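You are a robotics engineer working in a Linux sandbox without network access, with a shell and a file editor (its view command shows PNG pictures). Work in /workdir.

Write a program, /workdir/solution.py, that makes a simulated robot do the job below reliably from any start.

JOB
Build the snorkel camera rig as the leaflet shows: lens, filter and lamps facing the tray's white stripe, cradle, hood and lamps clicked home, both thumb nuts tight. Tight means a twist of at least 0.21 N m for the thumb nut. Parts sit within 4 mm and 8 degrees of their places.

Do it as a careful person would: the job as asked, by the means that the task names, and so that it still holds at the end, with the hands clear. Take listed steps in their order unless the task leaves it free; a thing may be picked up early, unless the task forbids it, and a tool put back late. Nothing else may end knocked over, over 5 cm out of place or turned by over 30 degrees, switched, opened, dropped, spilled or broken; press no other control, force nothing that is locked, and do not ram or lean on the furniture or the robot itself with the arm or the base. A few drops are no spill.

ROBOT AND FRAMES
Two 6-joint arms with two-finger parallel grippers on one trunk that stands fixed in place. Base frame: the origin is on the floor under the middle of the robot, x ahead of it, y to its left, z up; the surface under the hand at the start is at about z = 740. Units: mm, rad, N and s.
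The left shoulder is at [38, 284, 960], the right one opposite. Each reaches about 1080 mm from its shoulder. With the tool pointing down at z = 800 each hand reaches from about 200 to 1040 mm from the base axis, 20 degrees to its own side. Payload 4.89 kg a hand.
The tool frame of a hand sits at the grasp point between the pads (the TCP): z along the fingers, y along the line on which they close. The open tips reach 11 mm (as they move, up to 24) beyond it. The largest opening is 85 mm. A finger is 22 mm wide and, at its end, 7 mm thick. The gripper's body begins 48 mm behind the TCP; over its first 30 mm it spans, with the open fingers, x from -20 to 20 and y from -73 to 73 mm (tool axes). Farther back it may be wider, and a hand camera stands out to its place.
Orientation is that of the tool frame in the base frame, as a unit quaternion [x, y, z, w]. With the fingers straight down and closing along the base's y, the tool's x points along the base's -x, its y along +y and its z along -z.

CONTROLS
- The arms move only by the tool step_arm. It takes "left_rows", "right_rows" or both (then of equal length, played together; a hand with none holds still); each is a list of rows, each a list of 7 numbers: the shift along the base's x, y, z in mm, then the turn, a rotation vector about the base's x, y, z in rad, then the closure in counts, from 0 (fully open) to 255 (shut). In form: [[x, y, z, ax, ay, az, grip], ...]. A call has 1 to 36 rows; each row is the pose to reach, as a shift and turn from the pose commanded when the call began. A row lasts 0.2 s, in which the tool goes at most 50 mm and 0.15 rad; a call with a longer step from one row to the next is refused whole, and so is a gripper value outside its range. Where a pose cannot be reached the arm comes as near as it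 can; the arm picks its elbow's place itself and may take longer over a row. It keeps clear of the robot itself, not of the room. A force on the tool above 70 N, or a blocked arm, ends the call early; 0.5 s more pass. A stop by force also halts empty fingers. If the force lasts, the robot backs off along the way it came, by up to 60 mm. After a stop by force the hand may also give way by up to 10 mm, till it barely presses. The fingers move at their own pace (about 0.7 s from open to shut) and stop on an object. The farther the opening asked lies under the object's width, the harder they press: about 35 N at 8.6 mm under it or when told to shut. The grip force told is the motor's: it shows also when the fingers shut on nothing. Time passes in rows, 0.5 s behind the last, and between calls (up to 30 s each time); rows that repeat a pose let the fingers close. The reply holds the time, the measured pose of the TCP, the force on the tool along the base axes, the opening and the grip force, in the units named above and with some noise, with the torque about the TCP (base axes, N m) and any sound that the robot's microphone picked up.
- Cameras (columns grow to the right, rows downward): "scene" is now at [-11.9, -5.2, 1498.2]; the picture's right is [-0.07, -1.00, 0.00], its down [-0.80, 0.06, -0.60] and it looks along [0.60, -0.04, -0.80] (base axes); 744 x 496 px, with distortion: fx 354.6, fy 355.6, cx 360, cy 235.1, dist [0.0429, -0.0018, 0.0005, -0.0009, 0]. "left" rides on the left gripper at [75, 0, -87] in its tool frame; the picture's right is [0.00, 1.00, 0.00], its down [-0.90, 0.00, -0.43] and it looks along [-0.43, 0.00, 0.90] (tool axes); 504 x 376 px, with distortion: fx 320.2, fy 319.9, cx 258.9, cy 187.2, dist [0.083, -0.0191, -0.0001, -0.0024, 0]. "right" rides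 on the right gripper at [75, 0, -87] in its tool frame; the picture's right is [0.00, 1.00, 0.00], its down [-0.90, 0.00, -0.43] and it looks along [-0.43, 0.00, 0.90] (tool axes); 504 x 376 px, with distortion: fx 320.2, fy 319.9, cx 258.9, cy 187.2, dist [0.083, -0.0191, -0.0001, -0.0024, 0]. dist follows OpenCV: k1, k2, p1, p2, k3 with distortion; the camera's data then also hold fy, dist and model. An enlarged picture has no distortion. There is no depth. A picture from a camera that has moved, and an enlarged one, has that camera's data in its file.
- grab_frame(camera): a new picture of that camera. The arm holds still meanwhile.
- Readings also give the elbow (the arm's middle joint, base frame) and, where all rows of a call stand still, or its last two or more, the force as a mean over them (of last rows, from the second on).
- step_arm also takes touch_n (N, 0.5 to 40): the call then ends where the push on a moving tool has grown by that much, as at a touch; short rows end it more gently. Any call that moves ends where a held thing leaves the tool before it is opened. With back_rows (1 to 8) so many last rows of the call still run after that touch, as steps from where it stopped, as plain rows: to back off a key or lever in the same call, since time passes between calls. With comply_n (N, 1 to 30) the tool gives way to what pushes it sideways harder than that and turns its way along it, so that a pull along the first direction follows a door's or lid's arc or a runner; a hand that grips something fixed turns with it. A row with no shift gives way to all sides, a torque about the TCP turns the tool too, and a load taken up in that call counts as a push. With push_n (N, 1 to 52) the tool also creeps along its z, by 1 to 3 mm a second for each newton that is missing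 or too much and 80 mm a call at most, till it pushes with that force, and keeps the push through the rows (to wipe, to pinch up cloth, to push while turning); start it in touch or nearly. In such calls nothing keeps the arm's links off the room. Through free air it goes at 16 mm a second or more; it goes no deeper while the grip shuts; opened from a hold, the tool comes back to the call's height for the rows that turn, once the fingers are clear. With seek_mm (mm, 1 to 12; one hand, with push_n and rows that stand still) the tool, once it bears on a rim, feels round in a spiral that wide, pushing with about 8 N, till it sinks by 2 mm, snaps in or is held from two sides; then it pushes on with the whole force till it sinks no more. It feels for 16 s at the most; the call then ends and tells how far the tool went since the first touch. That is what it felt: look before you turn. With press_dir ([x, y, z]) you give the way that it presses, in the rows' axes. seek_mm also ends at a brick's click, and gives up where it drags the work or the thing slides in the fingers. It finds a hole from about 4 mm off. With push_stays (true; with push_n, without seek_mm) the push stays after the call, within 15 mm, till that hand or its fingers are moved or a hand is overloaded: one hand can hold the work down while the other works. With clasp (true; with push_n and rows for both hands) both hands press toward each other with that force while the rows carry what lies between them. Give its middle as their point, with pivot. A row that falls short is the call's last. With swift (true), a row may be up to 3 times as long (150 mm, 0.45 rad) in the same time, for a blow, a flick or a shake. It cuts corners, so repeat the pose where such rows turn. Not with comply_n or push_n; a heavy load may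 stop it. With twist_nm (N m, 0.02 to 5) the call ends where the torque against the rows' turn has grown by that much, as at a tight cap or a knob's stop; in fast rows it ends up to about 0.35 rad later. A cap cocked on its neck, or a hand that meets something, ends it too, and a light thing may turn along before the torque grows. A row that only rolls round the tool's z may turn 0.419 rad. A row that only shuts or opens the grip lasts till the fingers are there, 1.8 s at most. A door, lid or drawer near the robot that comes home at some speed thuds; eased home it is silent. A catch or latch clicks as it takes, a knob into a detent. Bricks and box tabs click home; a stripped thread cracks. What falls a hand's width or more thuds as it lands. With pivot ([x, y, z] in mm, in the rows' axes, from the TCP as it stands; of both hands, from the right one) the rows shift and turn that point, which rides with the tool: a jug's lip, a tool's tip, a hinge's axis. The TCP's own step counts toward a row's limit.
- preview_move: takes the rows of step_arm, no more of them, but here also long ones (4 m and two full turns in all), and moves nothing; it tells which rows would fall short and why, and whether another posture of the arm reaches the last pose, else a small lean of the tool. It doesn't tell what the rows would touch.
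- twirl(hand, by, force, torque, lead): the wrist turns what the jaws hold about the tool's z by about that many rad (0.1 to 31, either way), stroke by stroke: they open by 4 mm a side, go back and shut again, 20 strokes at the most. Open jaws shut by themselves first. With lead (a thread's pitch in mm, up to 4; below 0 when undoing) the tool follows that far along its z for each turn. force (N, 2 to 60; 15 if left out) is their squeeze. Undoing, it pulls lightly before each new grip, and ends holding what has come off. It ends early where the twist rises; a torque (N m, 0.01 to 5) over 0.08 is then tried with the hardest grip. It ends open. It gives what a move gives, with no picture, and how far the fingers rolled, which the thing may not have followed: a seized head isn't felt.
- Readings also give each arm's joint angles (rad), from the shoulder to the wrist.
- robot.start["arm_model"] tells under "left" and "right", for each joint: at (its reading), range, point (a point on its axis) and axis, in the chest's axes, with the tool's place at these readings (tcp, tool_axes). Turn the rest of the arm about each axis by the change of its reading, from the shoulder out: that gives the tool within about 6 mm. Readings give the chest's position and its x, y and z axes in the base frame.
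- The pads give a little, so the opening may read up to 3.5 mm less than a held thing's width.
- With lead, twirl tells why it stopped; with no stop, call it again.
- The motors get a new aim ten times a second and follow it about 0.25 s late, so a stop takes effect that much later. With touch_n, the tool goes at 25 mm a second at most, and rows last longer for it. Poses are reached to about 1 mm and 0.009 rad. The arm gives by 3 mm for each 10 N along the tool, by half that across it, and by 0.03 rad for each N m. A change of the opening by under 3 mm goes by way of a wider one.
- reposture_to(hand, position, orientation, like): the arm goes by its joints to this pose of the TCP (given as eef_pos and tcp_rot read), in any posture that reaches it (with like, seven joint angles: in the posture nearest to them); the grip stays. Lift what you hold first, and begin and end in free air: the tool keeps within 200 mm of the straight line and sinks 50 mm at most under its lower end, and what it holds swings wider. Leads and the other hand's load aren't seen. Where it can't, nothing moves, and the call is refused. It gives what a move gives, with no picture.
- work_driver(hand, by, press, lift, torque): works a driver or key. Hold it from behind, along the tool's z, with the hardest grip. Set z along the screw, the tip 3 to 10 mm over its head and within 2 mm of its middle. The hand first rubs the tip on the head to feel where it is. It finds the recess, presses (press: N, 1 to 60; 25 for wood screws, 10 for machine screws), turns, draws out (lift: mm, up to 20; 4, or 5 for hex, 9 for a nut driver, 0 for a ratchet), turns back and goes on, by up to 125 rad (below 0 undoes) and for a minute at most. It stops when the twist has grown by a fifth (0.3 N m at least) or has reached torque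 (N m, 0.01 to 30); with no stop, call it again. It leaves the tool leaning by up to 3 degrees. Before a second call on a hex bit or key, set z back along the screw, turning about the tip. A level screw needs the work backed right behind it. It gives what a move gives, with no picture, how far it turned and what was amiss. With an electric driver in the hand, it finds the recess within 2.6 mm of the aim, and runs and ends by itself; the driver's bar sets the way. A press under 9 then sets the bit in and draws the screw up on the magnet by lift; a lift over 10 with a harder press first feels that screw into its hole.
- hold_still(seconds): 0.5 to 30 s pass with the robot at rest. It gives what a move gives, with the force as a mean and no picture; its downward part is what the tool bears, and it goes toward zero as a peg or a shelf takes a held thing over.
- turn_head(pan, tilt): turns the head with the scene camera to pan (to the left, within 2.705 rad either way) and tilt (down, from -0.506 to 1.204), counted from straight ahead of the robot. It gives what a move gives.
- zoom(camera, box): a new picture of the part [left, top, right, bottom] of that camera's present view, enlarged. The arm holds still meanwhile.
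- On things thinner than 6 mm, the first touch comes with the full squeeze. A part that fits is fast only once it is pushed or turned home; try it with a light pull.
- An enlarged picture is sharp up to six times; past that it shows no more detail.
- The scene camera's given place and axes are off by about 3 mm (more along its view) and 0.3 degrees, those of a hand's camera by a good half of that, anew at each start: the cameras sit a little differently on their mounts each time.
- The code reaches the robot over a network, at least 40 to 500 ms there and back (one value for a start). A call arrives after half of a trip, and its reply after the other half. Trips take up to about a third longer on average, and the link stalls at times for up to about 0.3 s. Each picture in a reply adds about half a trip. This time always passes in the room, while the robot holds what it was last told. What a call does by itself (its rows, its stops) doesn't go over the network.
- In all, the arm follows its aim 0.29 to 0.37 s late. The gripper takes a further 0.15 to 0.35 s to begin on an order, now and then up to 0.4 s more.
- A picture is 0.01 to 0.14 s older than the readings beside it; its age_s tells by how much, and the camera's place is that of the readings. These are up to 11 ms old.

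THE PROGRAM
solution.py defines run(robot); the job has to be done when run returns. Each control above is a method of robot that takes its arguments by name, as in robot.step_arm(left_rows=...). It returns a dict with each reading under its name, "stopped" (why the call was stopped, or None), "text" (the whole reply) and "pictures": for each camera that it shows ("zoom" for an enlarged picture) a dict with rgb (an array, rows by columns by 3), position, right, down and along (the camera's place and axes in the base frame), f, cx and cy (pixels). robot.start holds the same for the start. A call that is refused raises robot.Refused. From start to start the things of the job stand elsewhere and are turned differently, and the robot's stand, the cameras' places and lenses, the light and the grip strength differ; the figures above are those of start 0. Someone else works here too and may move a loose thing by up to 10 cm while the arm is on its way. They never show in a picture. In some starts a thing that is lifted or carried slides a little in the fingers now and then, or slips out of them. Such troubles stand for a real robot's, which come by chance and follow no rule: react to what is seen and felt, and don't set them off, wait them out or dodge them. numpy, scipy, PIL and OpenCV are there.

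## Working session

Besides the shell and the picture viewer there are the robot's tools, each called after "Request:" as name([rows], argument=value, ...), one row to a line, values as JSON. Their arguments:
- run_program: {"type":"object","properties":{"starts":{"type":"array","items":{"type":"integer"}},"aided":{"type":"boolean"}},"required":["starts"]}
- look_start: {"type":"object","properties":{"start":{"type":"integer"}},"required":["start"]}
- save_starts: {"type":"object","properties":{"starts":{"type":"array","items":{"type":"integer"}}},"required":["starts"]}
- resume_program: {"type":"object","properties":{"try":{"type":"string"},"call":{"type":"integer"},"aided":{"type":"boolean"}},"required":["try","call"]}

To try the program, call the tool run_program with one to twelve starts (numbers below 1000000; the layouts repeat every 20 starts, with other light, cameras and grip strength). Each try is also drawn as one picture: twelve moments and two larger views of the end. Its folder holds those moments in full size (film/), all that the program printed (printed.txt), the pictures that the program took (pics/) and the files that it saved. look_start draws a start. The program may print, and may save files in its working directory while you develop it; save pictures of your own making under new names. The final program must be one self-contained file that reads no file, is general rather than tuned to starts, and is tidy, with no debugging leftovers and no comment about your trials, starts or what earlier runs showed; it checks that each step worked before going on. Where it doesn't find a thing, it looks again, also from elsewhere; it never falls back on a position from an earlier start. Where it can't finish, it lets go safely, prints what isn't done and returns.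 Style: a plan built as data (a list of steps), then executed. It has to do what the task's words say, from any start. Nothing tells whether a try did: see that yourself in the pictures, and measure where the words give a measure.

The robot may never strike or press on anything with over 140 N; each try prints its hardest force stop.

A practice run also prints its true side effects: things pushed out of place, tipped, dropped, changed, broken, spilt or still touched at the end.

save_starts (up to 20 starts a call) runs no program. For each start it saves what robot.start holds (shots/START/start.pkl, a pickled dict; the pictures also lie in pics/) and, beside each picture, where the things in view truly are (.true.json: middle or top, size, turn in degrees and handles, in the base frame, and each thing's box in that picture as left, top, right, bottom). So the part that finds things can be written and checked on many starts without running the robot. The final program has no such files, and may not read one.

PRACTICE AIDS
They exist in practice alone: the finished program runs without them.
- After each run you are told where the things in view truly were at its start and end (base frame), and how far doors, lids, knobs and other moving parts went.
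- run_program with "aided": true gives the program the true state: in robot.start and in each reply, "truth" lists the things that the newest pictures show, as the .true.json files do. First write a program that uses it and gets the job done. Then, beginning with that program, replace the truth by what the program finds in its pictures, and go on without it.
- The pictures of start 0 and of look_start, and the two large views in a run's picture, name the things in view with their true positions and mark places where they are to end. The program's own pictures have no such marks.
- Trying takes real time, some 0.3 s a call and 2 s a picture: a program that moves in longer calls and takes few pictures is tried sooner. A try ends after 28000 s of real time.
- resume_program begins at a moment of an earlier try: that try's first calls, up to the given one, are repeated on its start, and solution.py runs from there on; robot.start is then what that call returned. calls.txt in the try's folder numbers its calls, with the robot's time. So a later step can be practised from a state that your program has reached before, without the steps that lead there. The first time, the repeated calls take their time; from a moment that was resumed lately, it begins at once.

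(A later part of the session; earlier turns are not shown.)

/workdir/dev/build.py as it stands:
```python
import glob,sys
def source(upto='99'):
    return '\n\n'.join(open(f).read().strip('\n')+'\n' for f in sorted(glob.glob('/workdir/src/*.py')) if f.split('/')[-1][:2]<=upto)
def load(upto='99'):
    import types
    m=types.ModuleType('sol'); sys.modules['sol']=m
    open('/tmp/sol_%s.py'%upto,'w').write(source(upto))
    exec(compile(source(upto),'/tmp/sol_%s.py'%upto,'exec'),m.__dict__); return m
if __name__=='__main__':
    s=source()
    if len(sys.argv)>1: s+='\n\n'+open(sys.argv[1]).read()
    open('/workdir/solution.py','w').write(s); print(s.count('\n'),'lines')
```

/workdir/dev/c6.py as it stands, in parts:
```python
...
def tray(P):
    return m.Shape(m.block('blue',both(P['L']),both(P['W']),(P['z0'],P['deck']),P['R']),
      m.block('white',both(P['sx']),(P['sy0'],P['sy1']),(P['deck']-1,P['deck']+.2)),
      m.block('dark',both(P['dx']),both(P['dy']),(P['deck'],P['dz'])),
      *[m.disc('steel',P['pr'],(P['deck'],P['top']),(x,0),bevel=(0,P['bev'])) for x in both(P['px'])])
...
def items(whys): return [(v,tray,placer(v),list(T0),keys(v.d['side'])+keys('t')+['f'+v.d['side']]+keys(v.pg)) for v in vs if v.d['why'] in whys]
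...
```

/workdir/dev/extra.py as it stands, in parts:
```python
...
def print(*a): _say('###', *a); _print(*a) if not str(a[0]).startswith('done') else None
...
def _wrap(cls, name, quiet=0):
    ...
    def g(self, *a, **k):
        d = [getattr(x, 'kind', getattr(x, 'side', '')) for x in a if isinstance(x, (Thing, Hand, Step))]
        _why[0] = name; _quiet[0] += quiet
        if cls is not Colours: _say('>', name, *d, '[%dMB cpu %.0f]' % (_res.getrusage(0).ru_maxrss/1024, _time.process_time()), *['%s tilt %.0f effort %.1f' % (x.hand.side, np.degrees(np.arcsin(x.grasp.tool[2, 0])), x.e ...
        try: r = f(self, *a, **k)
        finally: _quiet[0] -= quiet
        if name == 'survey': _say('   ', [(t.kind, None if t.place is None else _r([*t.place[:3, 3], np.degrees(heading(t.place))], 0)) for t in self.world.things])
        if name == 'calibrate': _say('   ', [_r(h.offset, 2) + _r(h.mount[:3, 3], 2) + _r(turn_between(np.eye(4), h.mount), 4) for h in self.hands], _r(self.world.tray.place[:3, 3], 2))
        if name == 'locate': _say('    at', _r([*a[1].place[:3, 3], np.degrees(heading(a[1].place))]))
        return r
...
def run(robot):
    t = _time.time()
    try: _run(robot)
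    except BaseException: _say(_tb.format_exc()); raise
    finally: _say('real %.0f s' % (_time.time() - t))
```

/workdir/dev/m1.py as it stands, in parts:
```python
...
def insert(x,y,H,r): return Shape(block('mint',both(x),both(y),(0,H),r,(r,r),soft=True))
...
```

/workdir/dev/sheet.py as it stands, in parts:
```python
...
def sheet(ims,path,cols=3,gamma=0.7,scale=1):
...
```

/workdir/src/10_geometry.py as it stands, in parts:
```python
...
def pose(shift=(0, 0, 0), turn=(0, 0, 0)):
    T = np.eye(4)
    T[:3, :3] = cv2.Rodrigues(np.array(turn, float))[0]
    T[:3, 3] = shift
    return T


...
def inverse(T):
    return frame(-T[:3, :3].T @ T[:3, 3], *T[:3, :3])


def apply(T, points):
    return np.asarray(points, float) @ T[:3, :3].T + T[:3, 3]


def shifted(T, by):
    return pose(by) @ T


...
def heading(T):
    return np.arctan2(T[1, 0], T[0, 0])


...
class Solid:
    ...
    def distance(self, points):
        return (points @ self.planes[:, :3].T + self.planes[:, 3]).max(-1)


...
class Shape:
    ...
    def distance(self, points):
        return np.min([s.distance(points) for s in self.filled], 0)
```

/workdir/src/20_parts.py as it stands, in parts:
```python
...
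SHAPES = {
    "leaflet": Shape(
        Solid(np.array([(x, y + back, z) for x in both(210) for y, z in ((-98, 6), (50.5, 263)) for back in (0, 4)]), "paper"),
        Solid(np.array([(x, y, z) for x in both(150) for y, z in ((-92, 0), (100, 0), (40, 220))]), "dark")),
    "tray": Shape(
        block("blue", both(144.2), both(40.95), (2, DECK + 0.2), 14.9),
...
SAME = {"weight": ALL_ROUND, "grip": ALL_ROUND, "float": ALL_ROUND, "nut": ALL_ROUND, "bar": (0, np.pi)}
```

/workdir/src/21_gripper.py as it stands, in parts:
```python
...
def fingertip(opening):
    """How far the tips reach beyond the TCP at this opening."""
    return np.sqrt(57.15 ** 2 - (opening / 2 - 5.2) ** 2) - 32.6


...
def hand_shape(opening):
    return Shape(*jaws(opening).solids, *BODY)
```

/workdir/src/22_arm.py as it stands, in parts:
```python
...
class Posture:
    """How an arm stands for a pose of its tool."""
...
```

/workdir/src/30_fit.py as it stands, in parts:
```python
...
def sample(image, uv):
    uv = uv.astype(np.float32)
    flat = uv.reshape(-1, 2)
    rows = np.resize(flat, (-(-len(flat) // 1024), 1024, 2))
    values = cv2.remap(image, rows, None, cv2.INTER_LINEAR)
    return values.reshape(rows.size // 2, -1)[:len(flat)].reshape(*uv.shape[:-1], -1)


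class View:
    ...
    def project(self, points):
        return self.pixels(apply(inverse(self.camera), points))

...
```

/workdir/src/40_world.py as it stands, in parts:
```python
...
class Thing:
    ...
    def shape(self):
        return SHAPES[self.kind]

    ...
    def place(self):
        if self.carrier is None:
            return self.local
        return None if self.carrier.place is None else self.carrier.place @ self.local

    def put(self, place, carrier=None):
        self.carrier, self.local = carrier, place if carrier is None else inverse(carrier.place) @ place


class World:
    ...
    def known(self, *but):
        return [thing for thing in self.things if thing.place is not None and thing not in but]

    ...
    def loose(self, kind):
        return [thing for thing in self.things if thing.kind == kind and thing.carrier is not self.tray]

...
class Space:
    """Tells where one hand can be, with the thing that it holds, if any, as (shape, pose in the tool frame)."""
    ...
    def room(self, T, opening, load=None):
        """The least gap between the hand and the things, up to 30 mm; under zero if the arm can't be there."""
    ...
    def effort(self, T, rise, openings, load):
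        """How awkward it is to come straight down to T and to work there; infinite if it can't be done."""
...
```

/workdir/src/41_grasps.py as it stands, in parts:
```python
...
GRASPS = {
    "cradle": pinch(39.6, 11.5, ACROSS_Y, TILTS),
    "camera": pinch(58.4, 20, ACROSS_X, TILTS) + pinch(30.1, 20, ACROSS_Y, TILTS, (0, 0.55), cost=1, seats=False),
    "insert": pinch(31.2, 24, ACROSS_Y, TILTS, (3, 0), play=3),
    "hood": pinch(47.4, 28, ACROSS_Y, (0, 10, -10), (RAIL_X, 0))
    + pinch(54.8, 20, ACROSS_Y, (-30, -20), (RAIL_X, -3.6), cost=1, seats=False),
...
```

View /workdir/pics/q1.png

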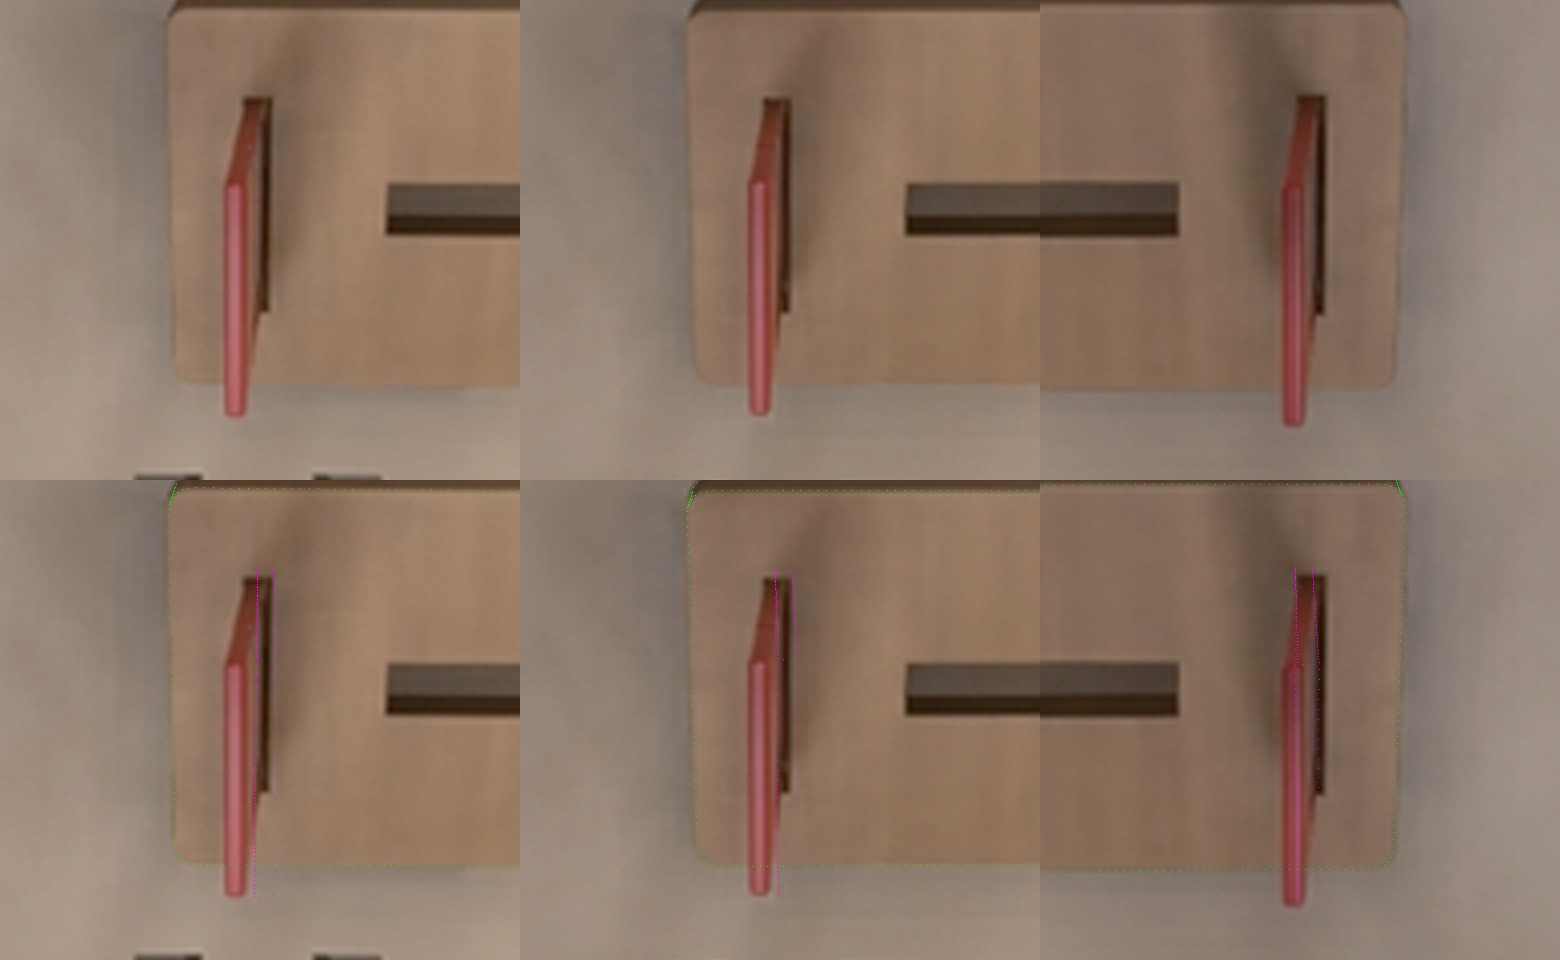

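```bash
cd /workdir; awk '/^  21[5-9] /{p=1} /^  237 /{p=0} p' runs/023_start3/log.txt | sed 's/\[[0-9]*MB cpu [0-9]*\]//' | cut -c1-190; awk '/^  29[3-9] /{p=1} /^  303 /{p=0} p' runs/023_start3/log.txt | sed 's/\[[0-9]*MB cpu [0-9]*\]//' | cut -c1-190;  awk '/^  39[5-9] /{p=1} /^  412 /{p=0} p' runs/023_start3/log.txt | sed 's/\[[0-9]*MB cpu [0-9]*\]//' | cut -c1-220; grep -n "comply" -B8 -A12 dev/mech.py | head -70
```

```text
  215 look measure_tray bias [-0.2, -0.5, 1.0]
     settle ['tray'] d [-0.04, 0.07, 0.0] [0.0, 0.0, 0.0] share 0.81 s 3.0
> is_seated weight 
     settle ['weight'] d [-0.05, 0.09, -2.03] [0.0, 0.0, 0.0] share 0.80 s 1
> pick weight  right tilt -39 effort 3.8
  216 454s r n18 [660.5, -346.4, 851.5] F [0.0, 0.0, -0.0] w 58.3    
> locate right weight 
  217 look locate bias [-0.3, -0.6, 0.8]
     settle ['weight'] d [-0.01, 0.0, 0.0] [0.0, 0.0, -0.0] share 0.71 s 1.0
    at [654.0, -341.2, 741.1, 136.0]
  218 455s r n2 [659.7, -346.4, 851.2] F [-1.0, 0.0, -1.0] w 58.3    
  219 459s r n9 [657.9, -345.6, 767.2] F [0.0, -0.0, 1.0] w 58.3  {'touch_n': 7}  
  220 460s r n1 [659.6, -345.8, 767.4] F [1.0, 1.0, 1.0] w 58.3    
  221 462s r n1 [659.6, -345.8, 767.4] F [-0.0, -1.0, 0.0] w 41.3    
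  222 464s r n5 [658.1, -345.0, 852.2] F [0.0, 0.0, -1.0] w 41.3 weight@[-34.71, -197.72, 84.8]   
> seat right weight 
  223 466s r n3 [657.6, -344.7, 941.4] F [-0.0, 0.0, -2.0] w 41.3 weight@[-35.15, -197.34, 174.0]   
  224 468s r n8 [767.4, -127.0, 947.8] F [0.0, -0.0, -0.0] w 41.3 weight@[118.14, -1.71, 180.44]   
> measure_hold right 
  225 look measure_hold bias [-0.2, -0.6, 1.1]
     settle ['weight'] d [0.25, 0.03, -0.14] [-0.002, 0.003, -0.003] share 0.83 s 5
     settle ['weight'] d [-3.82, -0.71, -0.11] [-0.002, 0.002, 0.025] share 0.54 s 5
     settle ['weight'] d [7.83, -7.08, -0.13] [-0.002, 0.003, -0.102] share 0.84 s 5
     settle ['weight'] d [0.15, 0.1, -0.09] [-0.001, 0.002, -0.001] share 0.83 s 0.4
> aim right 
  226 look aim bias [-0.2, -0.5, 1.4]
     settle ['tray'] d [-0.06, -0.04, -0.36] [0.0, 0.0, -0.001] share 0.79 s 0.6
  227 471s r n2 [767.1, -125.5, 948.0] F [0.0, -0.0, -1.0] w 40.0 weight@[118.14, -0.5, 180.47]   
  228 472s r n2 [767.4, -125.4, 939.7] F [0.0, -0.0, -1.0] w 40.0 weight@[118.49, -0.45, 172.18] {'touch_n': 5}  
  229 473s r n2 [766.3, -125.2, 934.5] F [0.0, 0.0, -2.0] w 40.0 weight@[117.4, 0.17, 167.03] {'touch_n': 5}  
  230 474s r n8 [766.5, -124.7, 931.9] F [0.0, -1.0, 0.0] w 40.0 weight@[117.71, 0.57, 164.42] {'touch_n': 5} TOUCH 
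  231 481s r n3 [766.9, -126.8, 903.9] F [-0.0, 0.0, 1.0] w 40.0 weight@[117.77, -1.73, 136.38] {'push_n': 6, 'seek_mm': 2.5} stopped in row 3 (right hand): it sank and bears again, or is he
  232 482s r n31 [767.1, -126.8, 903.9] F [-1.0, -0.0, 0.0] w 40.0 weight@[117.97, -1.77, 136.38] {'touch_n': 5} TOUCH 
  233 491s r n3 [766.7, -126.7, 823.8] F [0.0, 0.0, -1.0] w 40.0 weight@[117.45, -1.8, 56.22] {'push_n': 6, 'seek_mm': 2.5}  {'the right tool went since the first touch': [-0.2, 0.1, -80.1]}
  234 494s r n12 [766.7, -128.3, 781.9] F [0.0, 1.0, 0.0] w 40.0 weight@[117.2, -2.89, 14.44] {'touch_n': 5} TOUCH 
  235 496s r n1 [766.9, -129.2, 782.2] F [-0.0, 1.0, 0.0] w 50.3    
  236 497s r n4 [767.7, -128.9, 847.7] F [-0.0, -0.0, 0.0] w 50.3    
> measure_tray right 
  293 look measure_hold bias [-0.3, -0.3, 0.9]
     settle ['bar'] d [1.77, 0.34, 0.15] [0.002, -0.004, 0.007] share 0.76 s 5
     settle ['bar'] d [12.32, 0.32, 0.1] [0.002, -0.0, 0.009] share 0.67 s 5
     settle ['bar'] d [6.95, -0.67, 0.16] [0.002, -0.005, -0.087] share 0.75 s 5
     settle ['bar'] d [0.6, 0.27, 0.13] [0.002, -0.003, 0.002] share 0.75 s 0.4
> aim right 
  294 look aim bias [-0.3, -0.3, 0.9]
     settle ['tray'] d [0.34, 0.23, 0.02] [0.0, 0.0, 0.003] share 0.83 s 0.6
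  295 618s r n2 [609.6, -146.1, 948.6] F [-0.0, -0.0, -1.0] w 28.2 bar@[-0.22, 1.13, 180.93]   
  296 619s r n2 [610.8, -146.9, 937.9] F [0.0, 1.0, -2.0] w 28.2 bar@[0.97, 0.06, 170.47] {'touch_n': 5}  
  297 620s r n2 [610.6, -147.1, 934.7] F [0.0, -0.0, -2.0] w 28.2 bar@[0.68, 0.25, 167.19] {'touch_n': 5}  
  298 622s r n8 [609.7, -148.1, 910.9] F [-0.0, -0.0, -2.0] w 28.2 bar@[-0.44, -0.91, 143.31] {'touch_n': 5}  
  299 623s r n1 [609.9, -147.4, 906.4] F [0.0, 0.0, -2.0] w 28.2 bar@[0.04, -0.07, 139.05] {'touch_n': 5}  
  300 625s r n14 [609.7, -146.9, 888.1] F [1.0, 1.0, -4.0] w 28.2 bar@[-0.05, 0.55, 120.79] {'touch_n': 5} TOUCH 
  301 627s r n4 [609.5, -147.2, 950.9] F [-0.0, -0.0, -2.0] w 28.2 bar@[-0.45, 0.39, 183.34]   
> measure_tray right 
  302 628s r n2 [603.1, -149.4, 964.7] F [0.0, 0.0, -3.0] w 28.2 bar@[-7.15, -0.63, 197.14]   
  395 look measure_hold bias [0.3, 0.1, -0.2]
     settle ['nut'] d [-0.4, 0.38, -0.34] [0.0, 0.001, 0.004] share 0.81 s 5
     settle ['nut'] d [-0.05, 0.09, -0.3] [0.0, 0.002, 0.0] share 0.81 s 0.4
> aim left 
  396 look aim bias [0.4, 0.3, -0.3]
     settle ['tray'] d [0.85, 0.01, -0.65] [0.0, 0.0, 0.003] share 0.80 s 0.6
  397 981s l n2 [535.3, -159.8, 949.3] F [-0.0, -1.0, -1.0] w 29.6 nut@[-117.6, 0.11, 182.65]   
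  398 982s l n3 [536.2, -160.1, 937.6] F [0.0, 0.0, -0.0] w 29.6 nut@[-116.76, -0.35, 170.95] {'touch_n': 5}  
  399 983s l n2 [536.0, -160.0, 934.3] F [-0.0, 1.0, -0.0] w 29.6 nut@[-116.71, -0.22, 167.65] {'touch_n': 5}  
  400 986s l n13 [535.2, -160.5, 909.5] F [0.0, -3.0, -0.0] w 29.0 nut@[-117.84, -0.49, 142.85] {'touch_n': 5} TOUCH 
  401 988s l n10 [535.3, -160.5, 909.5] F [-2.0, -4.0, 2.0] w 29.0 nut@[-117.75, -0.51, 142.85] {'push_n': 4}  
  402 990s l n1 [535.3, -160.6, 909.4] F [-0.0, 0.0, 0.0] w 38.5    
  403 991s l n1 [536.4, -159.4, 907.5] F [0.0, 1.0, 0.0] w 38.5    
  404 992s l n1 [535.6, -160.6, 908.2] F [-0.0, 0.0, 0.0] w 38.5    
   ?? ['fingers rolled: 18.5', 'strokes: 7']
  405 1058s l n0 [534.9, -160.3, 904.3] F [0.0, 0.0, -0.0] w 43.9  {'by': 22, 'force': 15, 'torque': 0.3, 'lead': 1.0}  {'fingers rolled': 18.5, 'strokes': 7}
   ?? ['fingers rolled: 15.708', 'strokes: 6']
  406 1121s l n0 [535.6, -161.0, 901.0] F [-0.0, 0.0, 0.0] w 43.9  {'by': 22, 'force': 15, 'torque': 0.3, 'lead': 1.0}  {'fingers rolled': 15.708, 'strokes': 6}
   ?? ['fingers rolled: 8.866', 'strokes: 7']
  407 1185s l n0 [533.4, -161.2, 901.1] F [-0.0, 0.0, 1.0] w 43.1  {'by': 22, 'force': 15, 'torque': 0.3, 'lead': 1.0}  {'fingers rolled': 8.866, 'strokes': 7}
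   ?? ['fingers rolled: 4.328', 'strokes: 5']
  408 1223s l n0 [535.2, -160.8, 901.2] F [0.0, 0.0, 1.0] w 44.1  {'by': 22, 'force': 15, 'torque': 0.3, 'lead': 1.0} the twist at the wrist rose to the torque asked for {'fingers rolled': 4.328, 'strokes': 5}
  409 1224s l n3 [534.4, -161.9, 931.7] F [0.0, 1.0, 0.0] w 44.1    
> measure_tray left 
  410 1226s l n4 [629.2, -94.1, 961.8] F [-0.0, 0.0, 1.0] w 44.1    
  411 look measure_tray bias [0.5, 0.3, 0.2]
     settle ['tray'] d [-0.06, 0.13, 0.0] [0.0, 0.0, -0.003] share 0.83 s 3.0
> is_seated nut 
     settle ['nut'] d [0.43, -0.77, 0.19] [0.0, 0.0, 0.002] share 0.70 s 1
### done: nut
> study lamp 
46-    def release(s,clear=4,Z=990):
47-        s.go(s.p,g=G(s.w+2*clear),tag='open'); s.go(s.p+[0,0,50],step=15); s.pic(); s.go([*s.p[:2],Z])
48-def tray(x,y): return (569.3+y,10-x)
49-def seek(s,mm=2,n=6):
50-    H.last=s.r.step_arm(**{s.side+'_rows':[[0,0,0,0,0,0,255]]*3},push_n=n,seek_mm=mm,press_dir=[0,0,-1]); s.log('seek'); print('   z',(s.p-s.base).round(1))
51-def lower(s,z,c=2):
52-    for k in range(4):
53-        d=s.p[2]-s.base[2]-z+3; n=int(np.clip(d/5,1,36))
54:        H.last=s.r.step_arm(**{s.side+'_rows':[[0,0,-d*(i+1)/n,0,0,0,255] for i in range(n)]},touch_n=5,**({'comply_n':c} if c else {})); s.log('lower'); print('   z',(s.p-s.base).round(1), Rot.from_matrix(s.R@s.Rp.T).as_rotvec().round(3))
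55-        h=s.p[2]-s.base[2]
56-        if h<z+2: return
57-        s.pic()
58-        if min(abs(h-164),abs(h-136))<2: seek(s,2.5)
59-    raise SystemExit
```

```bash
cd /workdir; cat dev/fake.py; cat dev/p6.py; ls dev/*.pkl | head -30
```

```text
"""kinematic dry run of the whole plan with stubbed sight"""
import sys,time,pickle; sys.path.insert(0,'/workdir/dev')
import build,numpy as np
from scipy.spatial.transform import Rotation as Ro
m=build.load('99')
class R:
    class Refused(Exception): pass
    def __init__(s,i):
        s.start=pickle.load(open(f'/workdir/shots/{i}/start.pkl','rb')); s.t=0; s.calls=0
        s.T={k:m.pose(s.start[k+'_eef_pos'],Ro.from_quat(s.start[k+'_tcp_rot']).as_rotvec()) for k in m.SIDES}; s.w={k:85 for k in m.SIDES}
    def reply(s,**k):
        s.calls+=1; d=dict(stopped=None); d.update(k)
        for h in m.SIDES: d.update({h+'_eef_pos':s.T[h][:3,3].tolist(),h+'_tcp_rot':Ro.from_matrix(s.T[h][:3,:3]).as_quat(),h+'_gripper_width':s.w[h]})
        return d
    def step_arm(s,**k):
        h='left' if 'left_rows' in k else 'right'; rows=k[h+'_rows']; T0=s.T[h]; hand=[x for x in s.B.hands if x.side==h][0]; assert len(rows)<=36
        s.t+=.8; prev=T0
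        for r in rows:
            T=m.pose(turn=r[3:6])@T0; T[:3,3]=T0[:3,3]+r[:3]
            d=m.norm(T[:3,3]-prev[:3,3]); assert d<=50 and m.norm(m.turn_between(prev,T))<=.15,(d,m.norm(m.turn_between(prev,T)))
            assert m.Posture(h,T).spare>-3 and abs(m.Posture(h,T).roll-m.Posture(h,prev).roll)<1
            s.t+=max(.2,d/25 if 'touch_n' in k else 0); prev=T
            s.T[h]=T
            if hand.held and 'touch_n' in k:
                z=(T@hand.held.local)[2,3]-s.floor
                if z<0: T[2,3]-=z; return s.reply(stopped='touch',heard='snap')
        s.w[h]=85*(1-r[6]/255) if r[6]<255 else s.next_w
        return s.reply()
    def twirl(s,**k): s.t+=160; return s.reply(stopped='torque')
def dry(i,world=None,verbose=True):
    r=R(i%20); B=r.B=m.Builder(r); S=B.sight; out=[]
    things,outline=world or pickle.load(open(f'/workdir/dev/world{i}.pkl','rb'))
    def survey():
        for h in B.hands: h.park()
        for t,(k,T) in zip(B.world.things,things):
            if t.carrier is None and t.local is None: t.local=T
        B.world.outline=outline
    def calibrate(scene):
        tray=B.world.tray; n=0
        for hand in B.hands:
            for yaw,tilt,distance in ((-1.9,.1,280),(0,-.35,330),(1.9,.1,280)):
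                n+=S.face(hand,tray.place[:3,3]+50*m.Z,distance,m.Posture(hand.side,m.tool_pose(tray.place[:3,3],0)).swing+yaw,tilt)
        tray.doubt=0
        if n<6: out.append('CAL%d'%n)
    def measure_tray(hand):
        assert S.face(hand,B.world.tray.place[:3,3]+50*m.Z,290,np.arctan2(*hand.place[1::-1,1])-np.pi/2)
    S.survey=survey; S.calibrate=calibrate; S.locate=lambda *a:None; S.locate_part=lambda *a:None; S.measure_hold=lambda *a:None; S.measure_tray=measure_tray; S.is_seated=lambda *a:True; S.aim=lambda *a:B.world.tray.place
    pick,seat,sd=B.pick,B.seat,B.set_down
    def pick2(part,c):
        r.next_w=c.grasp.width; out.append('%s:%s%d/%.0f'%(part.kind[:3],c.hand.side[0],round(np.degrees(np.arcsin(c.grasp.tool[2,0]))),c.effort)); pick(part,c)
    def seat2(h,step,s_): r.floor=740+s_[2]+7.4*(step.kind=='nut'); seat(h,step,s_)
    def sd2(h,p): r.floor=740; out.append('RELAY'); sd(h,p)
    B.pick,B.seat,B.set_down=pick2,seat2,sd2
    m.print=lambda *a:out.append('['+' '.join(a)+']') if not a[0].startswith('done') else 0
    t0=time.time()
    try:
        B.prepare()
        for st in m.PLAN: B.do(st)
    except m.Trouble as e: out.append('FAIL %s'%e)
    B.withdraw()
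    o=[x for k,x in enumerate(out) if x not in out[max(0,k-1):k] or x[0]!='[']
    print(i,' '.join(o if verbose else [x for k,x in enumerate(o) if x[0] in '[FCR' or o[k+1:k+2]==['RELAY']])[:900],'| sim %.0f s, %d calls, cpu %.0f s'%(r.t,r.calls,time.time()-t0),flush=True)
if __name__=='__main__':
    for i in eval(sys.argv[1]): dry(i,verbose=len(sys.argv)<3)
import sys,time; sys.path.insert(0,'dev')
from data import *; from sheet import *; import build,cv2
m=build.load('60'); M=pickle.load(open('dev/scene_mounts.pkl','rb'))
ims=[]
class R:
    Refused=KeyError
    def __init__(s,i):
        s.start=pickle.load(open(f'shots/{i}/start.pkl','rb')); s.t=[p for p,_ in tiles(i)]; s.k=0
        s.start.update(left_eef_pos=[400,600,1080],right_eef_pos=[400,-600,1080],left_tcp_rot=[0,1,0,0],right_tcp_rot=[0,1,0,0])
    def turn_head(s,**k): return {}
    def zoom(s,**k): s.k+=1; return {'pictures':{'zoom':s.t[(s.k-1)%4]}}
W={}
for s in eval(sys.argv[1]):
    t0=time.time(); L=m.Link(R(s)); w=m.World(); S=m.Sight(L,w,[m.Hand(L,w,k) for k in m.SIDES]); P=poses(m,s)
    v=S.survey(); line=''
    fix=v.told@m.pose(M[s][:3],M[s][3:])
    for t in w.things:
        k=t.kind; T=t.place
        if T is None: line+=' %s NONE'%k; continue
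        v2=m.View(dict(rgb=v.rgb[:2,:2],right=fix[:3,0],down=fix[:3,1],along=fix[:3,2],position=fix[:3,3],f=v.f,cx=v.centre[0]+.5,cy=v.centre[1]+.5))
        T=T.copy(); T[:3,3]=v2.at_height(v.project(T[:3,3]),T[2,3]); t.fixed=T
        e=min([(m.norm(B[:2,3]-T[:2,3]),np.degrees(m.wrap(m.heading(B)-m.heading(T)))) for a,B in P if a==k] or [(0,0)])
        if k=='lamp' and e[0]>100: e=(0,0)
        x=('' if e[0]<2 else ' D%.0f'%e[0])+('' if abs(e[1])<4 or k in m.SAME else ' A%.0f'%e[1])
        if x: line+=' '+k+x
        if k=='leaflet': line+=' (%.0f %.0f %.0f)'%(*T[:2,3],np.degrees(m.heading(T)))
    pickle.dump(([(t.kind,getattr(t,'fixed',None)) for t in w.things],w.outline),open(f'/workdir/dev/world{s}.pkl','wb'))
    t1=time.time(); old=[t.place for t in w.things]
    if len(sys.argv)>2:
        S.survey(); line+=' | again %.0fs '%(time.time()-t1)+' '.join('%s %.0f'%(t.kind,m.norm(o[:3,3]-t.place[:3,3]) if t.place is not None else -1) for t,o in zip(w.things,old) if o is not None and (t.place is None or m.norm(o[:3,3]-t.place[:3,3])>1.5))
    print(s,line,'%.0fs'%(t1-t0),flush=True)
    ims.append(draw(m,v,v.blockers)[:700,200:1250])
sheet(ims[:4],'pics/a.png',cols=2,gamma=1,scale=0.8)
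dev/cal0.pkl
dev/cal2.pkl
dev/cal3.pkl
dev/cal5.pkl
dev/calq0.pkl
dev/calq2.pkl
dev/calq3.pkl
dev/calq5.pkl
dev/m018.pkl
dev/mountL0.pkl
dev/scene_mounts.pkl
dev/world0.pkl
dev/world1.pkl
dev/world10.pkl
dev/world11.pkl
dev/world12.pkl
dev/world13.pkl
dev/world14.pkl
dev/world15.pkl
dev/world16.pkl
dev/world17.pkl
dev/world18.pkl
dev/world19.pkl
dev/world2.pkl
dev/world3.pkl
dev/world4.pkl
dev/world5.pkl
dev/world6.pkl
dev/world7.pkl
dev/world8.pkl
```

```bash
cd /workdir; export OMP_NUM_THREADS=1 OPENBLAS_NUM_THREADS=1; cat > dev/q2.py <<'E'
import sys; sys.path.insert(0,'dev')
import build,pickle,numpy as np,cv2,sheet
m=build.load()
ims=[]
for i in eval(sys.argv[1]):
    things,outline=pickle.load(open(f'dev/world{i}.pkl','rb'))
    im=np.full((420,640,3),235,np.uint8)
    def px(p): return np.column_stack([320-p[:,1]/2,420-(p[:,0]-250)/2]).round().astype(np.int32)
    for k,T in things:
        for s in m.SHAPES[k].filled:
            cv2.polylines(im,[cv2.convexHull(px(m.apply(T,s.corners)))],True,(0,0,0))
        cv2.putText(im,k[:3],tuple(px(T[None,:3,3])[0].tolist()),0,.4,(255,0,0))
    for y in(420,-420): cv2.circle(im,tuple(px(np.array([[60,y]]))[0].tolist()),455,(0,150,0))
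    cv2.putText(im,str(i),(5,20),0,.7,(0,0,255)); ims.append(im)
    print(i,[(k,T[:2,3].round().tolist(),round(np.degrees(m.heading(T)))) for k,T in things if k in('bar','camera','tray','leaflet')])
sheet.sheet(ims,'pics/q2.png',2,1)
E
python dev/q2.py "[4,8,16,1]" 2>&1 | tail
```

```text
4 [('leaflet', [1058.0, 76.0], -87), ('tray', [719.0, 60.0], -90), ('bar', [828.0, -22.0], 95), ('camera', [978.0, 339.0], -91)]
8 [('leaflet', [980.0, 136.0], -88), ('tray', [719.0, 60.0], -90), ('bar', [844.0, 124.0], -90), ('camera', [679.0, 288.0], 102)]
16 [('leaflet', [938.0, -41.0], -89), ('tray', [669.0, -90.0], -90), ('bar', [743.0, -80.0], -90), ('camera', [758.0, 154.0], 169)]
1 [('leaflet', [975.0, 45.0], -95), ('tray', [697.0, 128.0], 80), ('bar', [811.0, 53.0], 85), ('camera', [840.0, 427.0], -147)]
```

View /workdir/pics/q2.png

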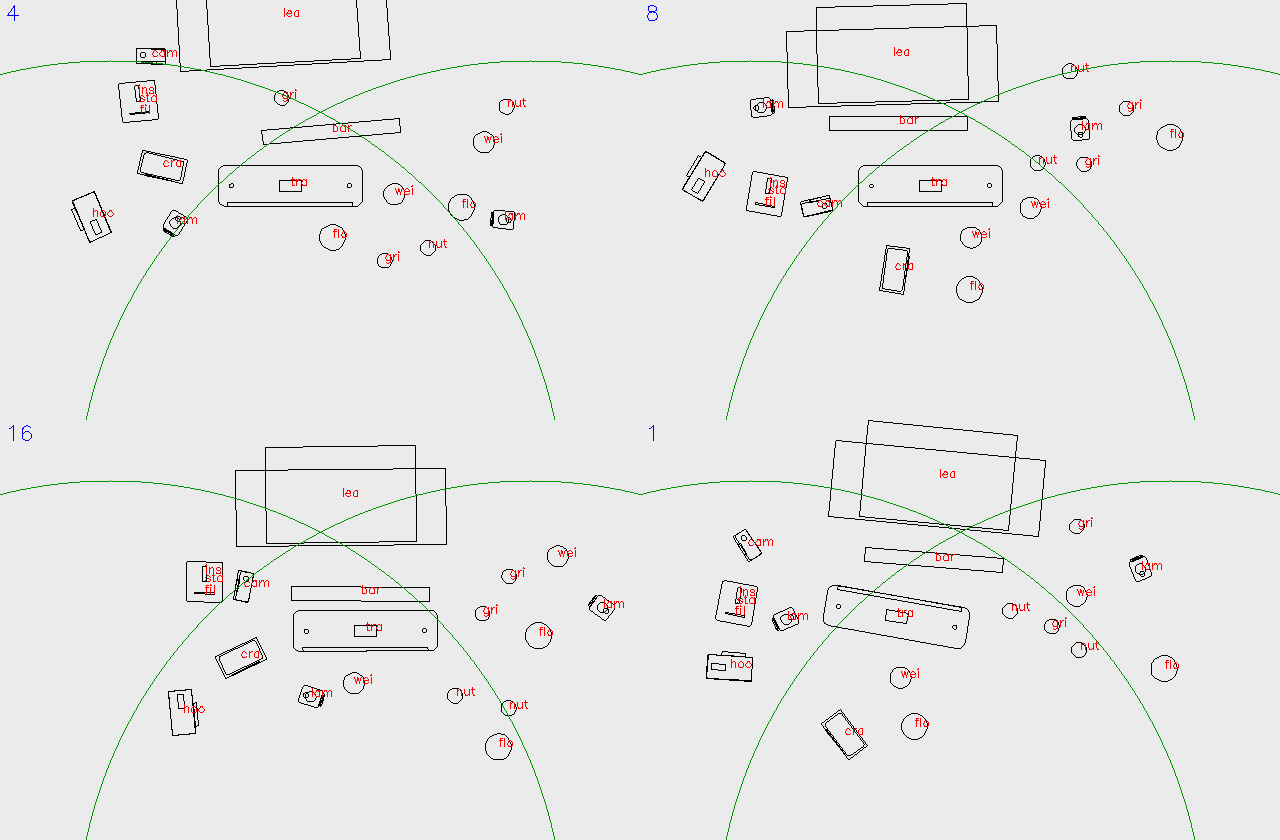

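```bash
cd /workdir; export OMP_NUM_THREADS=1 OPENBLAS_NUM_THREADS=1; cat > dev/q3.py <<'E'
import sys; sys.path.insert(0,'dev')
import build,pickle,numpy as np
m=build.load()
def world(i,upto):
    things,outline=pickle.load(open(f'dev/world{i}.pkl','rb')); w=m.World(); w.outline=outline
    for t,(k,T) in zip(w.things,things):
        if t.carrier is None: t.local=T
    w.tray.doubt=0
    for st in m.PLAN:
        if st.kind==upto: break
        for p,s in zip(w.loose(st.kind),st.seats): p.put(w.tray.place@m.pose(s),w.tray); p.doubt=0
    return w
if __name__=='__main__':
  for i,k in((4,'camera'),(8,'bar'),(16,'bar')):
    w=world(i,k); part=w.loose(k)[0]; print('layout',i)
    for side in m.SIDES:
        sp=m.Space(side,w,part)
        for g in m.GRASPS[k]:
            for turn in m.SAME.get(k,(0,)):
                T=part.place@m.pose(turn=turn*m.Z)@g.tool
                P=m.Posture(side,T)
                if P.spare<-60: continue
                gaps={t.kind:round(float((m.hand_shape(round(g.opening)).distance(m.apply(m.inverse(T)@t.place,t.shape.cloud))).min())) for t in w.known(part)}
                gaps={a:b for a,b in gaps.items() if b<20}
                e=sp.effort(T,0,[g.opening],(part.shape,m.inverse(g.tool)))
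                print(side,T[:3,3].round(),'tilt %.0f'%np.degrees(np.arcsin(g.tool[2,0])),'w',g.width,'spare %.0f room %.0f'%(P.spare,sp.room(T,g.opening)),gaps,'up',[round(sp.room(m.shifted(T,z*m.Z),g.opening)) for z in(40,85,130)],'e %.1f'%e)
E
python dev/q3.py 2>&1 | tail -70
```

```text
layout 4
left [978. 339. 779.] tilt 0 w 58.4 spare -1 room -1 {'leaflet': -8} up [-5, -12, -21] e inf
left [977. 339. 781.] tilt -15 w 58.4 spare 62 room -12 {'leaflet': 0} up [-8, 1, 18] e inf
left [975. 339. 782.] tilt -30 w 58.4 spare 113 room -7 {'leaflet': 5, 'filter': 9} up [-7, 3, 19] e inf
left [978. 339. 779.] tilt 0 w 58.4 spare -11 room -11 {'leaflet': -8} up [-11, -12, -21] e inf
left [977. 339. 781.] tilt 15 w 58.4 spare -11 room -11 {'leaflet': 0} up [-11, -11, -11] e inf
left [975. 339. 782.] tilt 30 w 58.4 spare -11 room -11 {'leaflet': 5} up [-11, -11, -11] e inf
left [979. 339. 784.] tilt 0 w 30.1 spare -2 room -2 {'leaflet': 13, 'stand': 10} up [-6, -13, -23] e inf
left [979. 336. 786.] tilt 15 w 30.1 spare -9 room -9 {'leaflet': 6, 'stand': 12} up [-12, -19, -28] e inf
left [979. 341. 786.] tilt -15 w 30.1 spare 0 room 7 {'leaflet': 19, 'stand': 11, 'insert': 18} up [-4, -11, -20] e inf
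left [979. 333. 786.] tilt 30 w 30.1 spare -18 room -18 {'leaflet': -9, 'stand': 11} up [-21, -26, -34] e inf
left [979. 344. 786.] tilt -30 w 30.1 spare -2 room -2 {'stand': 11, 'insert': 13} up [-5, -11, -19] e inf
left [979. 339. 784.] tilt 0 w 30.1 spare -2 room -2 {'leaflet': 14, 'stand': 10} up [-6, -13, -23] e inf
left [979. 341. 786.] tilt 15 w 30.1 spare 0 room 9 {'stand': 11, 'insert': 18} up [-4, -11, -20] e inf
left [979. 336. 786.] tilt -15 w 30.1 spare -9 room -9 {'leaflet': 6, 'stand': 12} up [-12, -19, -28] e inf
left [979. 344. 786.] tilt 30 w 30.1 spare -2 room -2 {'stand': 11, 'insert': 13} up [-5, -11, -19] e inf
left [979. 333. 786.] tilt -30 w 30.1 spare -18 room -18 {'leaflet': -9, 'stand': 11} up [-21, -26, -34] e inf
layout 8
left [844.  82. 765.] tilt 0 w 28 spare 68 room -9 {'leaflet': 3} up [6, 22, 30] e inf
left [844. 166. 765.] tilt 0 w 28 spare 98 room -9 {'leaflet': 3} up [6, 21, 30] e inf
left [844.  84. 767.] tilt 12 w 28 spare 88 room -8 {'leaflet': 4} up [5, 22, 30] e inf
left [844. 164. 767.] tilt 12 w 28 spare 80 room -9 {'leaflet': 3} up [6, 21, 30] e inf
left [844.  80. 767.] tilt -12 w 28 spare 46 room -9 {'leaflet': 3} up [7, 23, 30] e inf
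left [844. 168. 767.] tilt -12 w 28 spare 113 room -8 {'leaflet': 4} up [6, 20, 30] e inf
left [844. 124. 765.] tilt 0 w 28 spare 84 room -9 {'leaflet': 3} up [7, 21, 30] e inf
left [844. 124. 765.] tilt 0 w 28 spare 84 room -9 {'leaflet': 3} up [7, 21, 30] e inf
left [844. 127. 768.] tilt -20 w 28 spare 112 room -8 {'leaflet': 4} up [6, 21, 30] e inf
left [844. 120. 768.] tilt -20 w 28 spare 49 room -9 {'leaflet': 3} up [6, 22, 30] e inf
left [844. 130. 767.] tilt -35 w 28 spare 125 room -10 {'leaflet': 2} up [5, 20, 30] e inf
left [844. 117. 767.] tilt -35 w 28 spare 20 room -8 {'leaflet': 4} up [7, 21, 30] e inf
right [844.  82. 765.] tilt 0 w 28 spare -9 room -9 {'leaflet': 3} up [-13, -19, -27] e inf
right [844. 166. 765.] tilt 0 w 28 spare -58 room -58 {'leaflet': 3} up [-61, -67, -74] e inf
right [844.  84. 767.] tilt 12 w 28 spare -40 room -40 {'leaflet': 4} up [-43, -49, -58] e inf
right [844. 164. 767.] tilt 12 w 28 spare -27 room -27 {'leaflet': 3} up [-29, -35, -42] e inf
right [844.  80. 767.] tilt -12 w 28 spare 19 room -9 {'leaflet': 3} up [7, 23, 30] e inf
right [844. 124. 765.] tilt 0 w 28 spare -33 room -33 {'leaflet': 3} up [-36, -42, -50] e inf
right [844. 124. 765.] tilt 0 w 28 spare -33 room -33 {'leaflet': 3} up [-36, -42, -50] e inf
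right [844. 120. 768.] tilt -20 w 28 spare 14 room -9 {'leaflet': 3} up [6, 22, 30] e inf
right [844. 117. 767.] tilt -35 w 28 spare 42 room -14 {'leaflet': 4} up [7, 21, 30] e inf
layout 16
left [ 743. -122.  765.] tilt 0 w 28 spare 50 room -9 {'tray': -3, 'hood': -9, 'cradle': 10, 'camera': 1, 'insert': 2} up [13, 20, 30] e inf
left [743. -38. 765.] tilt 0 w 28 spare 100 room -8 {'tray': -4, 'hood': -8, 'cradle': 11, 'camera': 2} up [14, 21, 30] e inf
left [ 743. -119.  767.] tilt 12 w 28 spare 82 room -9 {'tray': -3, 'hood': -9, 'cradle': 7, 'camera': 1, 'insert': 3} up [12, 19, 30] e inf
left [743. -40. 767.] tilt 12 w 28 spare 69 room -9 {'tray': -4, 'hood': -9, 'cradle': 7, 'camera': 1} up [11, 19, 30] e inf
left [ 743. -124.  767.] tilt -12 w 28 spare 16 room -9 {'tray': -3, 'hood': -9, 'cradle': 12, 'camera': 3, 'insert': 3} up [13, 20, -4] e inf
left [743. -35. 767.] tilt -12 w 28 spare 129 room -3 {'tray': -3, 'hood': -2, 'cradle': 13, 'camera': 8} up [14, 22, 30] e inf
left [743. -80. 765.] tilt 0 w 28 spare 76 room -9 {'tray': -4, 'hood': -9, 'cradle': 10, 'camera': 1, 'insert': 19} up [13, 20, 30] e inf
left [743. -80. 765.] tilt 0 w 28 spare 76 room -9 {'tray': -4, 'hood': -9, 'cradle': 10, 'camera': 1, 'insert': 19} up [13, 20, 30] e inf
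left [743. -76. 768.] tilt -20 w 28 spare 124 room -9 {'tray': -3, 'hood': -9, 'cradle': 6, 'camera': 1} up [9, 18, 30] e inf
left [743. -83. 768.] tilt -20 w 28 spare 20 room -10 {'tray': -3, 'hood': -10, 'cradle': 4, 'camera': 0, 'insert': 2} up [9, 18, 30] e inf
left [743. -73. 767.] tilt -35 w 28 spare 153 room -9 {'tray': -3, 'hood': -9, 'cradle': 4, 'camera': 2} up [5, 17, 30] e inf
left [743. -86. 767.] tilt -35 w 28 spare -25 room -25 {'tray': -3, 'hood': -13, 'cradle': 1, 'camera': 0, 'insert': -2} up [-28, -33, -41] e inf
right [ 743. -122.  765.] tilt 0 w 28 spare 178 room -9 {'tray': -3, 'hood': -9, 'cradle': 10, 'camera': 1, 'insert': 2} up [13, 20, 30] e inf
right [743. -38. 765.] tilt 0 w 28 spare 140 room -8 {'tray': -4, 'hood': -8, 'cradle': 11, 'camera': 2} up [14, 21, 30] e inf
right [ 743. -119.  767.] tilt 12 w 28 spare 155 room -9 {'tray': -3, 'hood': -9, 'cradle': 7, 'camera': 1, 'insert': 3} up [12, 19, 30] e inf
right [743. -40. 767.] tilt 12 w 28 spare 165 room -9 {'tray': -4, 'hood': -9, 'cradle': 7, 'camera': 1} up [11, 19, 30] e inf
right [ 743. -124.  767.] tilt -12 w 28 spare 199 room -9 {'tray': -3, 'hood': -9, 'cradle': 12, 'camera': 3, 'insert': 3} up [13, 20, 30] e inf
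right [743. -35. 767.] tilt -12 w 28 spare 112 room -3 {'tray': -3, 'hood': -2, 'cradle': 13, 'camera': 8} up [14, 22, 30] e inf
right [743. -80. 765.] tilt 0 w 28 spare 160 room -9 {'tray': -4, 'hood': -9, 'cradle': 10, 'camera': 1, 'insert': 19} up [13, 20, 30] e inf
right [743. -80. 765.] tilt 0 w 28 spare 160 room -9 {'tray': -4, 'hood': -9, 'cradle': 10, 'camera': 1, 'insert': 19} up [13, 20, 30] e inf
right [743. -76. 768.] tilt -20 w 28 spare 116 room -9 {'tray': -3, 'hood': -9, 'cradle': 6, 'camera': 1} up [9, 18, 30] e inf
right [743. -83. 768.] tilt -20 w 28 spare 196 room -10 {'tray': -3, 'hood': -10, 'cradle': 4, 'camera': 0, 'insert': 2} up [9, 18, 30] e inf
right [743. -73. 767.] tilt -35 w 28 spare 79 room -9 {'tray': -3, 'hood': -9, 'cradle': 4, 'camera': 2} up [5, 17, 30] e inf
right [743. -86. 767.] tilt -35 w 28 spare 216 room -13 {'tray': -3, 'hood': -13, 'cradle': 1, 'camera': 0, 'insert': -2} up [3, 17, 30] e inf
```

```bash
cd /workdir; export OMP_NUM_THREADS=1 OPENBLAS_NUM_THREADS=1; cat > dev/q4.py <<'E'
import sys; sys.path.insert(0,'dev')
import build,views,data,sheet,numpy as np,cv2
m=build.load()
V=views.run(m,'023_start3')
c=[v for v in V if 40<v.d['width']<48 and v.d['why'] in('locate','judge')]
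print([(v.name,v.d['width']) for v in c])
ims=[]
for v in c[:1]:
  for x in (11,6.5):
    ys=np.arange(0,80,.125); zs=np.arange(32,-70,-.125)
    P=np.stack([np.full((len(zs),len(ys)),x),*np.meshgrid(ys,zs)],-1)
    im=m.sample(v.rgb,v.project(m.apply(v.d['tool'],P)))
    im=(255*(im/255)**.45).astype(np.uint8).copy()
    w=v.d['width']; tip=m.fingertip(w)
    for k in range(0,60,5):
        u=int((w/2+k)*8); cv2.line(im,(u,0),(u,im.shape[0]),(255,0,0) if k%10==0 else (255,200,0),1); cv2.putText(im,str(k),(u+2,12),0,.4,(255,0,0))
    for k in range(0,90,10):
        r=int((32-tip+k)*8); cv2.line(im,(0,r),(im.shape[1],r),(0,0,255),1); cv2.putText(im,str(k),(2,r-2),0,.4,(0,0,255))
    ims.append(im)
sheet.sheet(ims,'pics/q4.png',2,1)
E
python dev/q4.py 2>&1 | tail
```

```text
[('v0065', 47.7), ('v0241', 45.6), ('v0263', 45.0), ('v0285', 44.0), ('v0362', 46.2), ('v0387', 46.0), ('v0414', 43.3), ('v0417', 44.1)]
```

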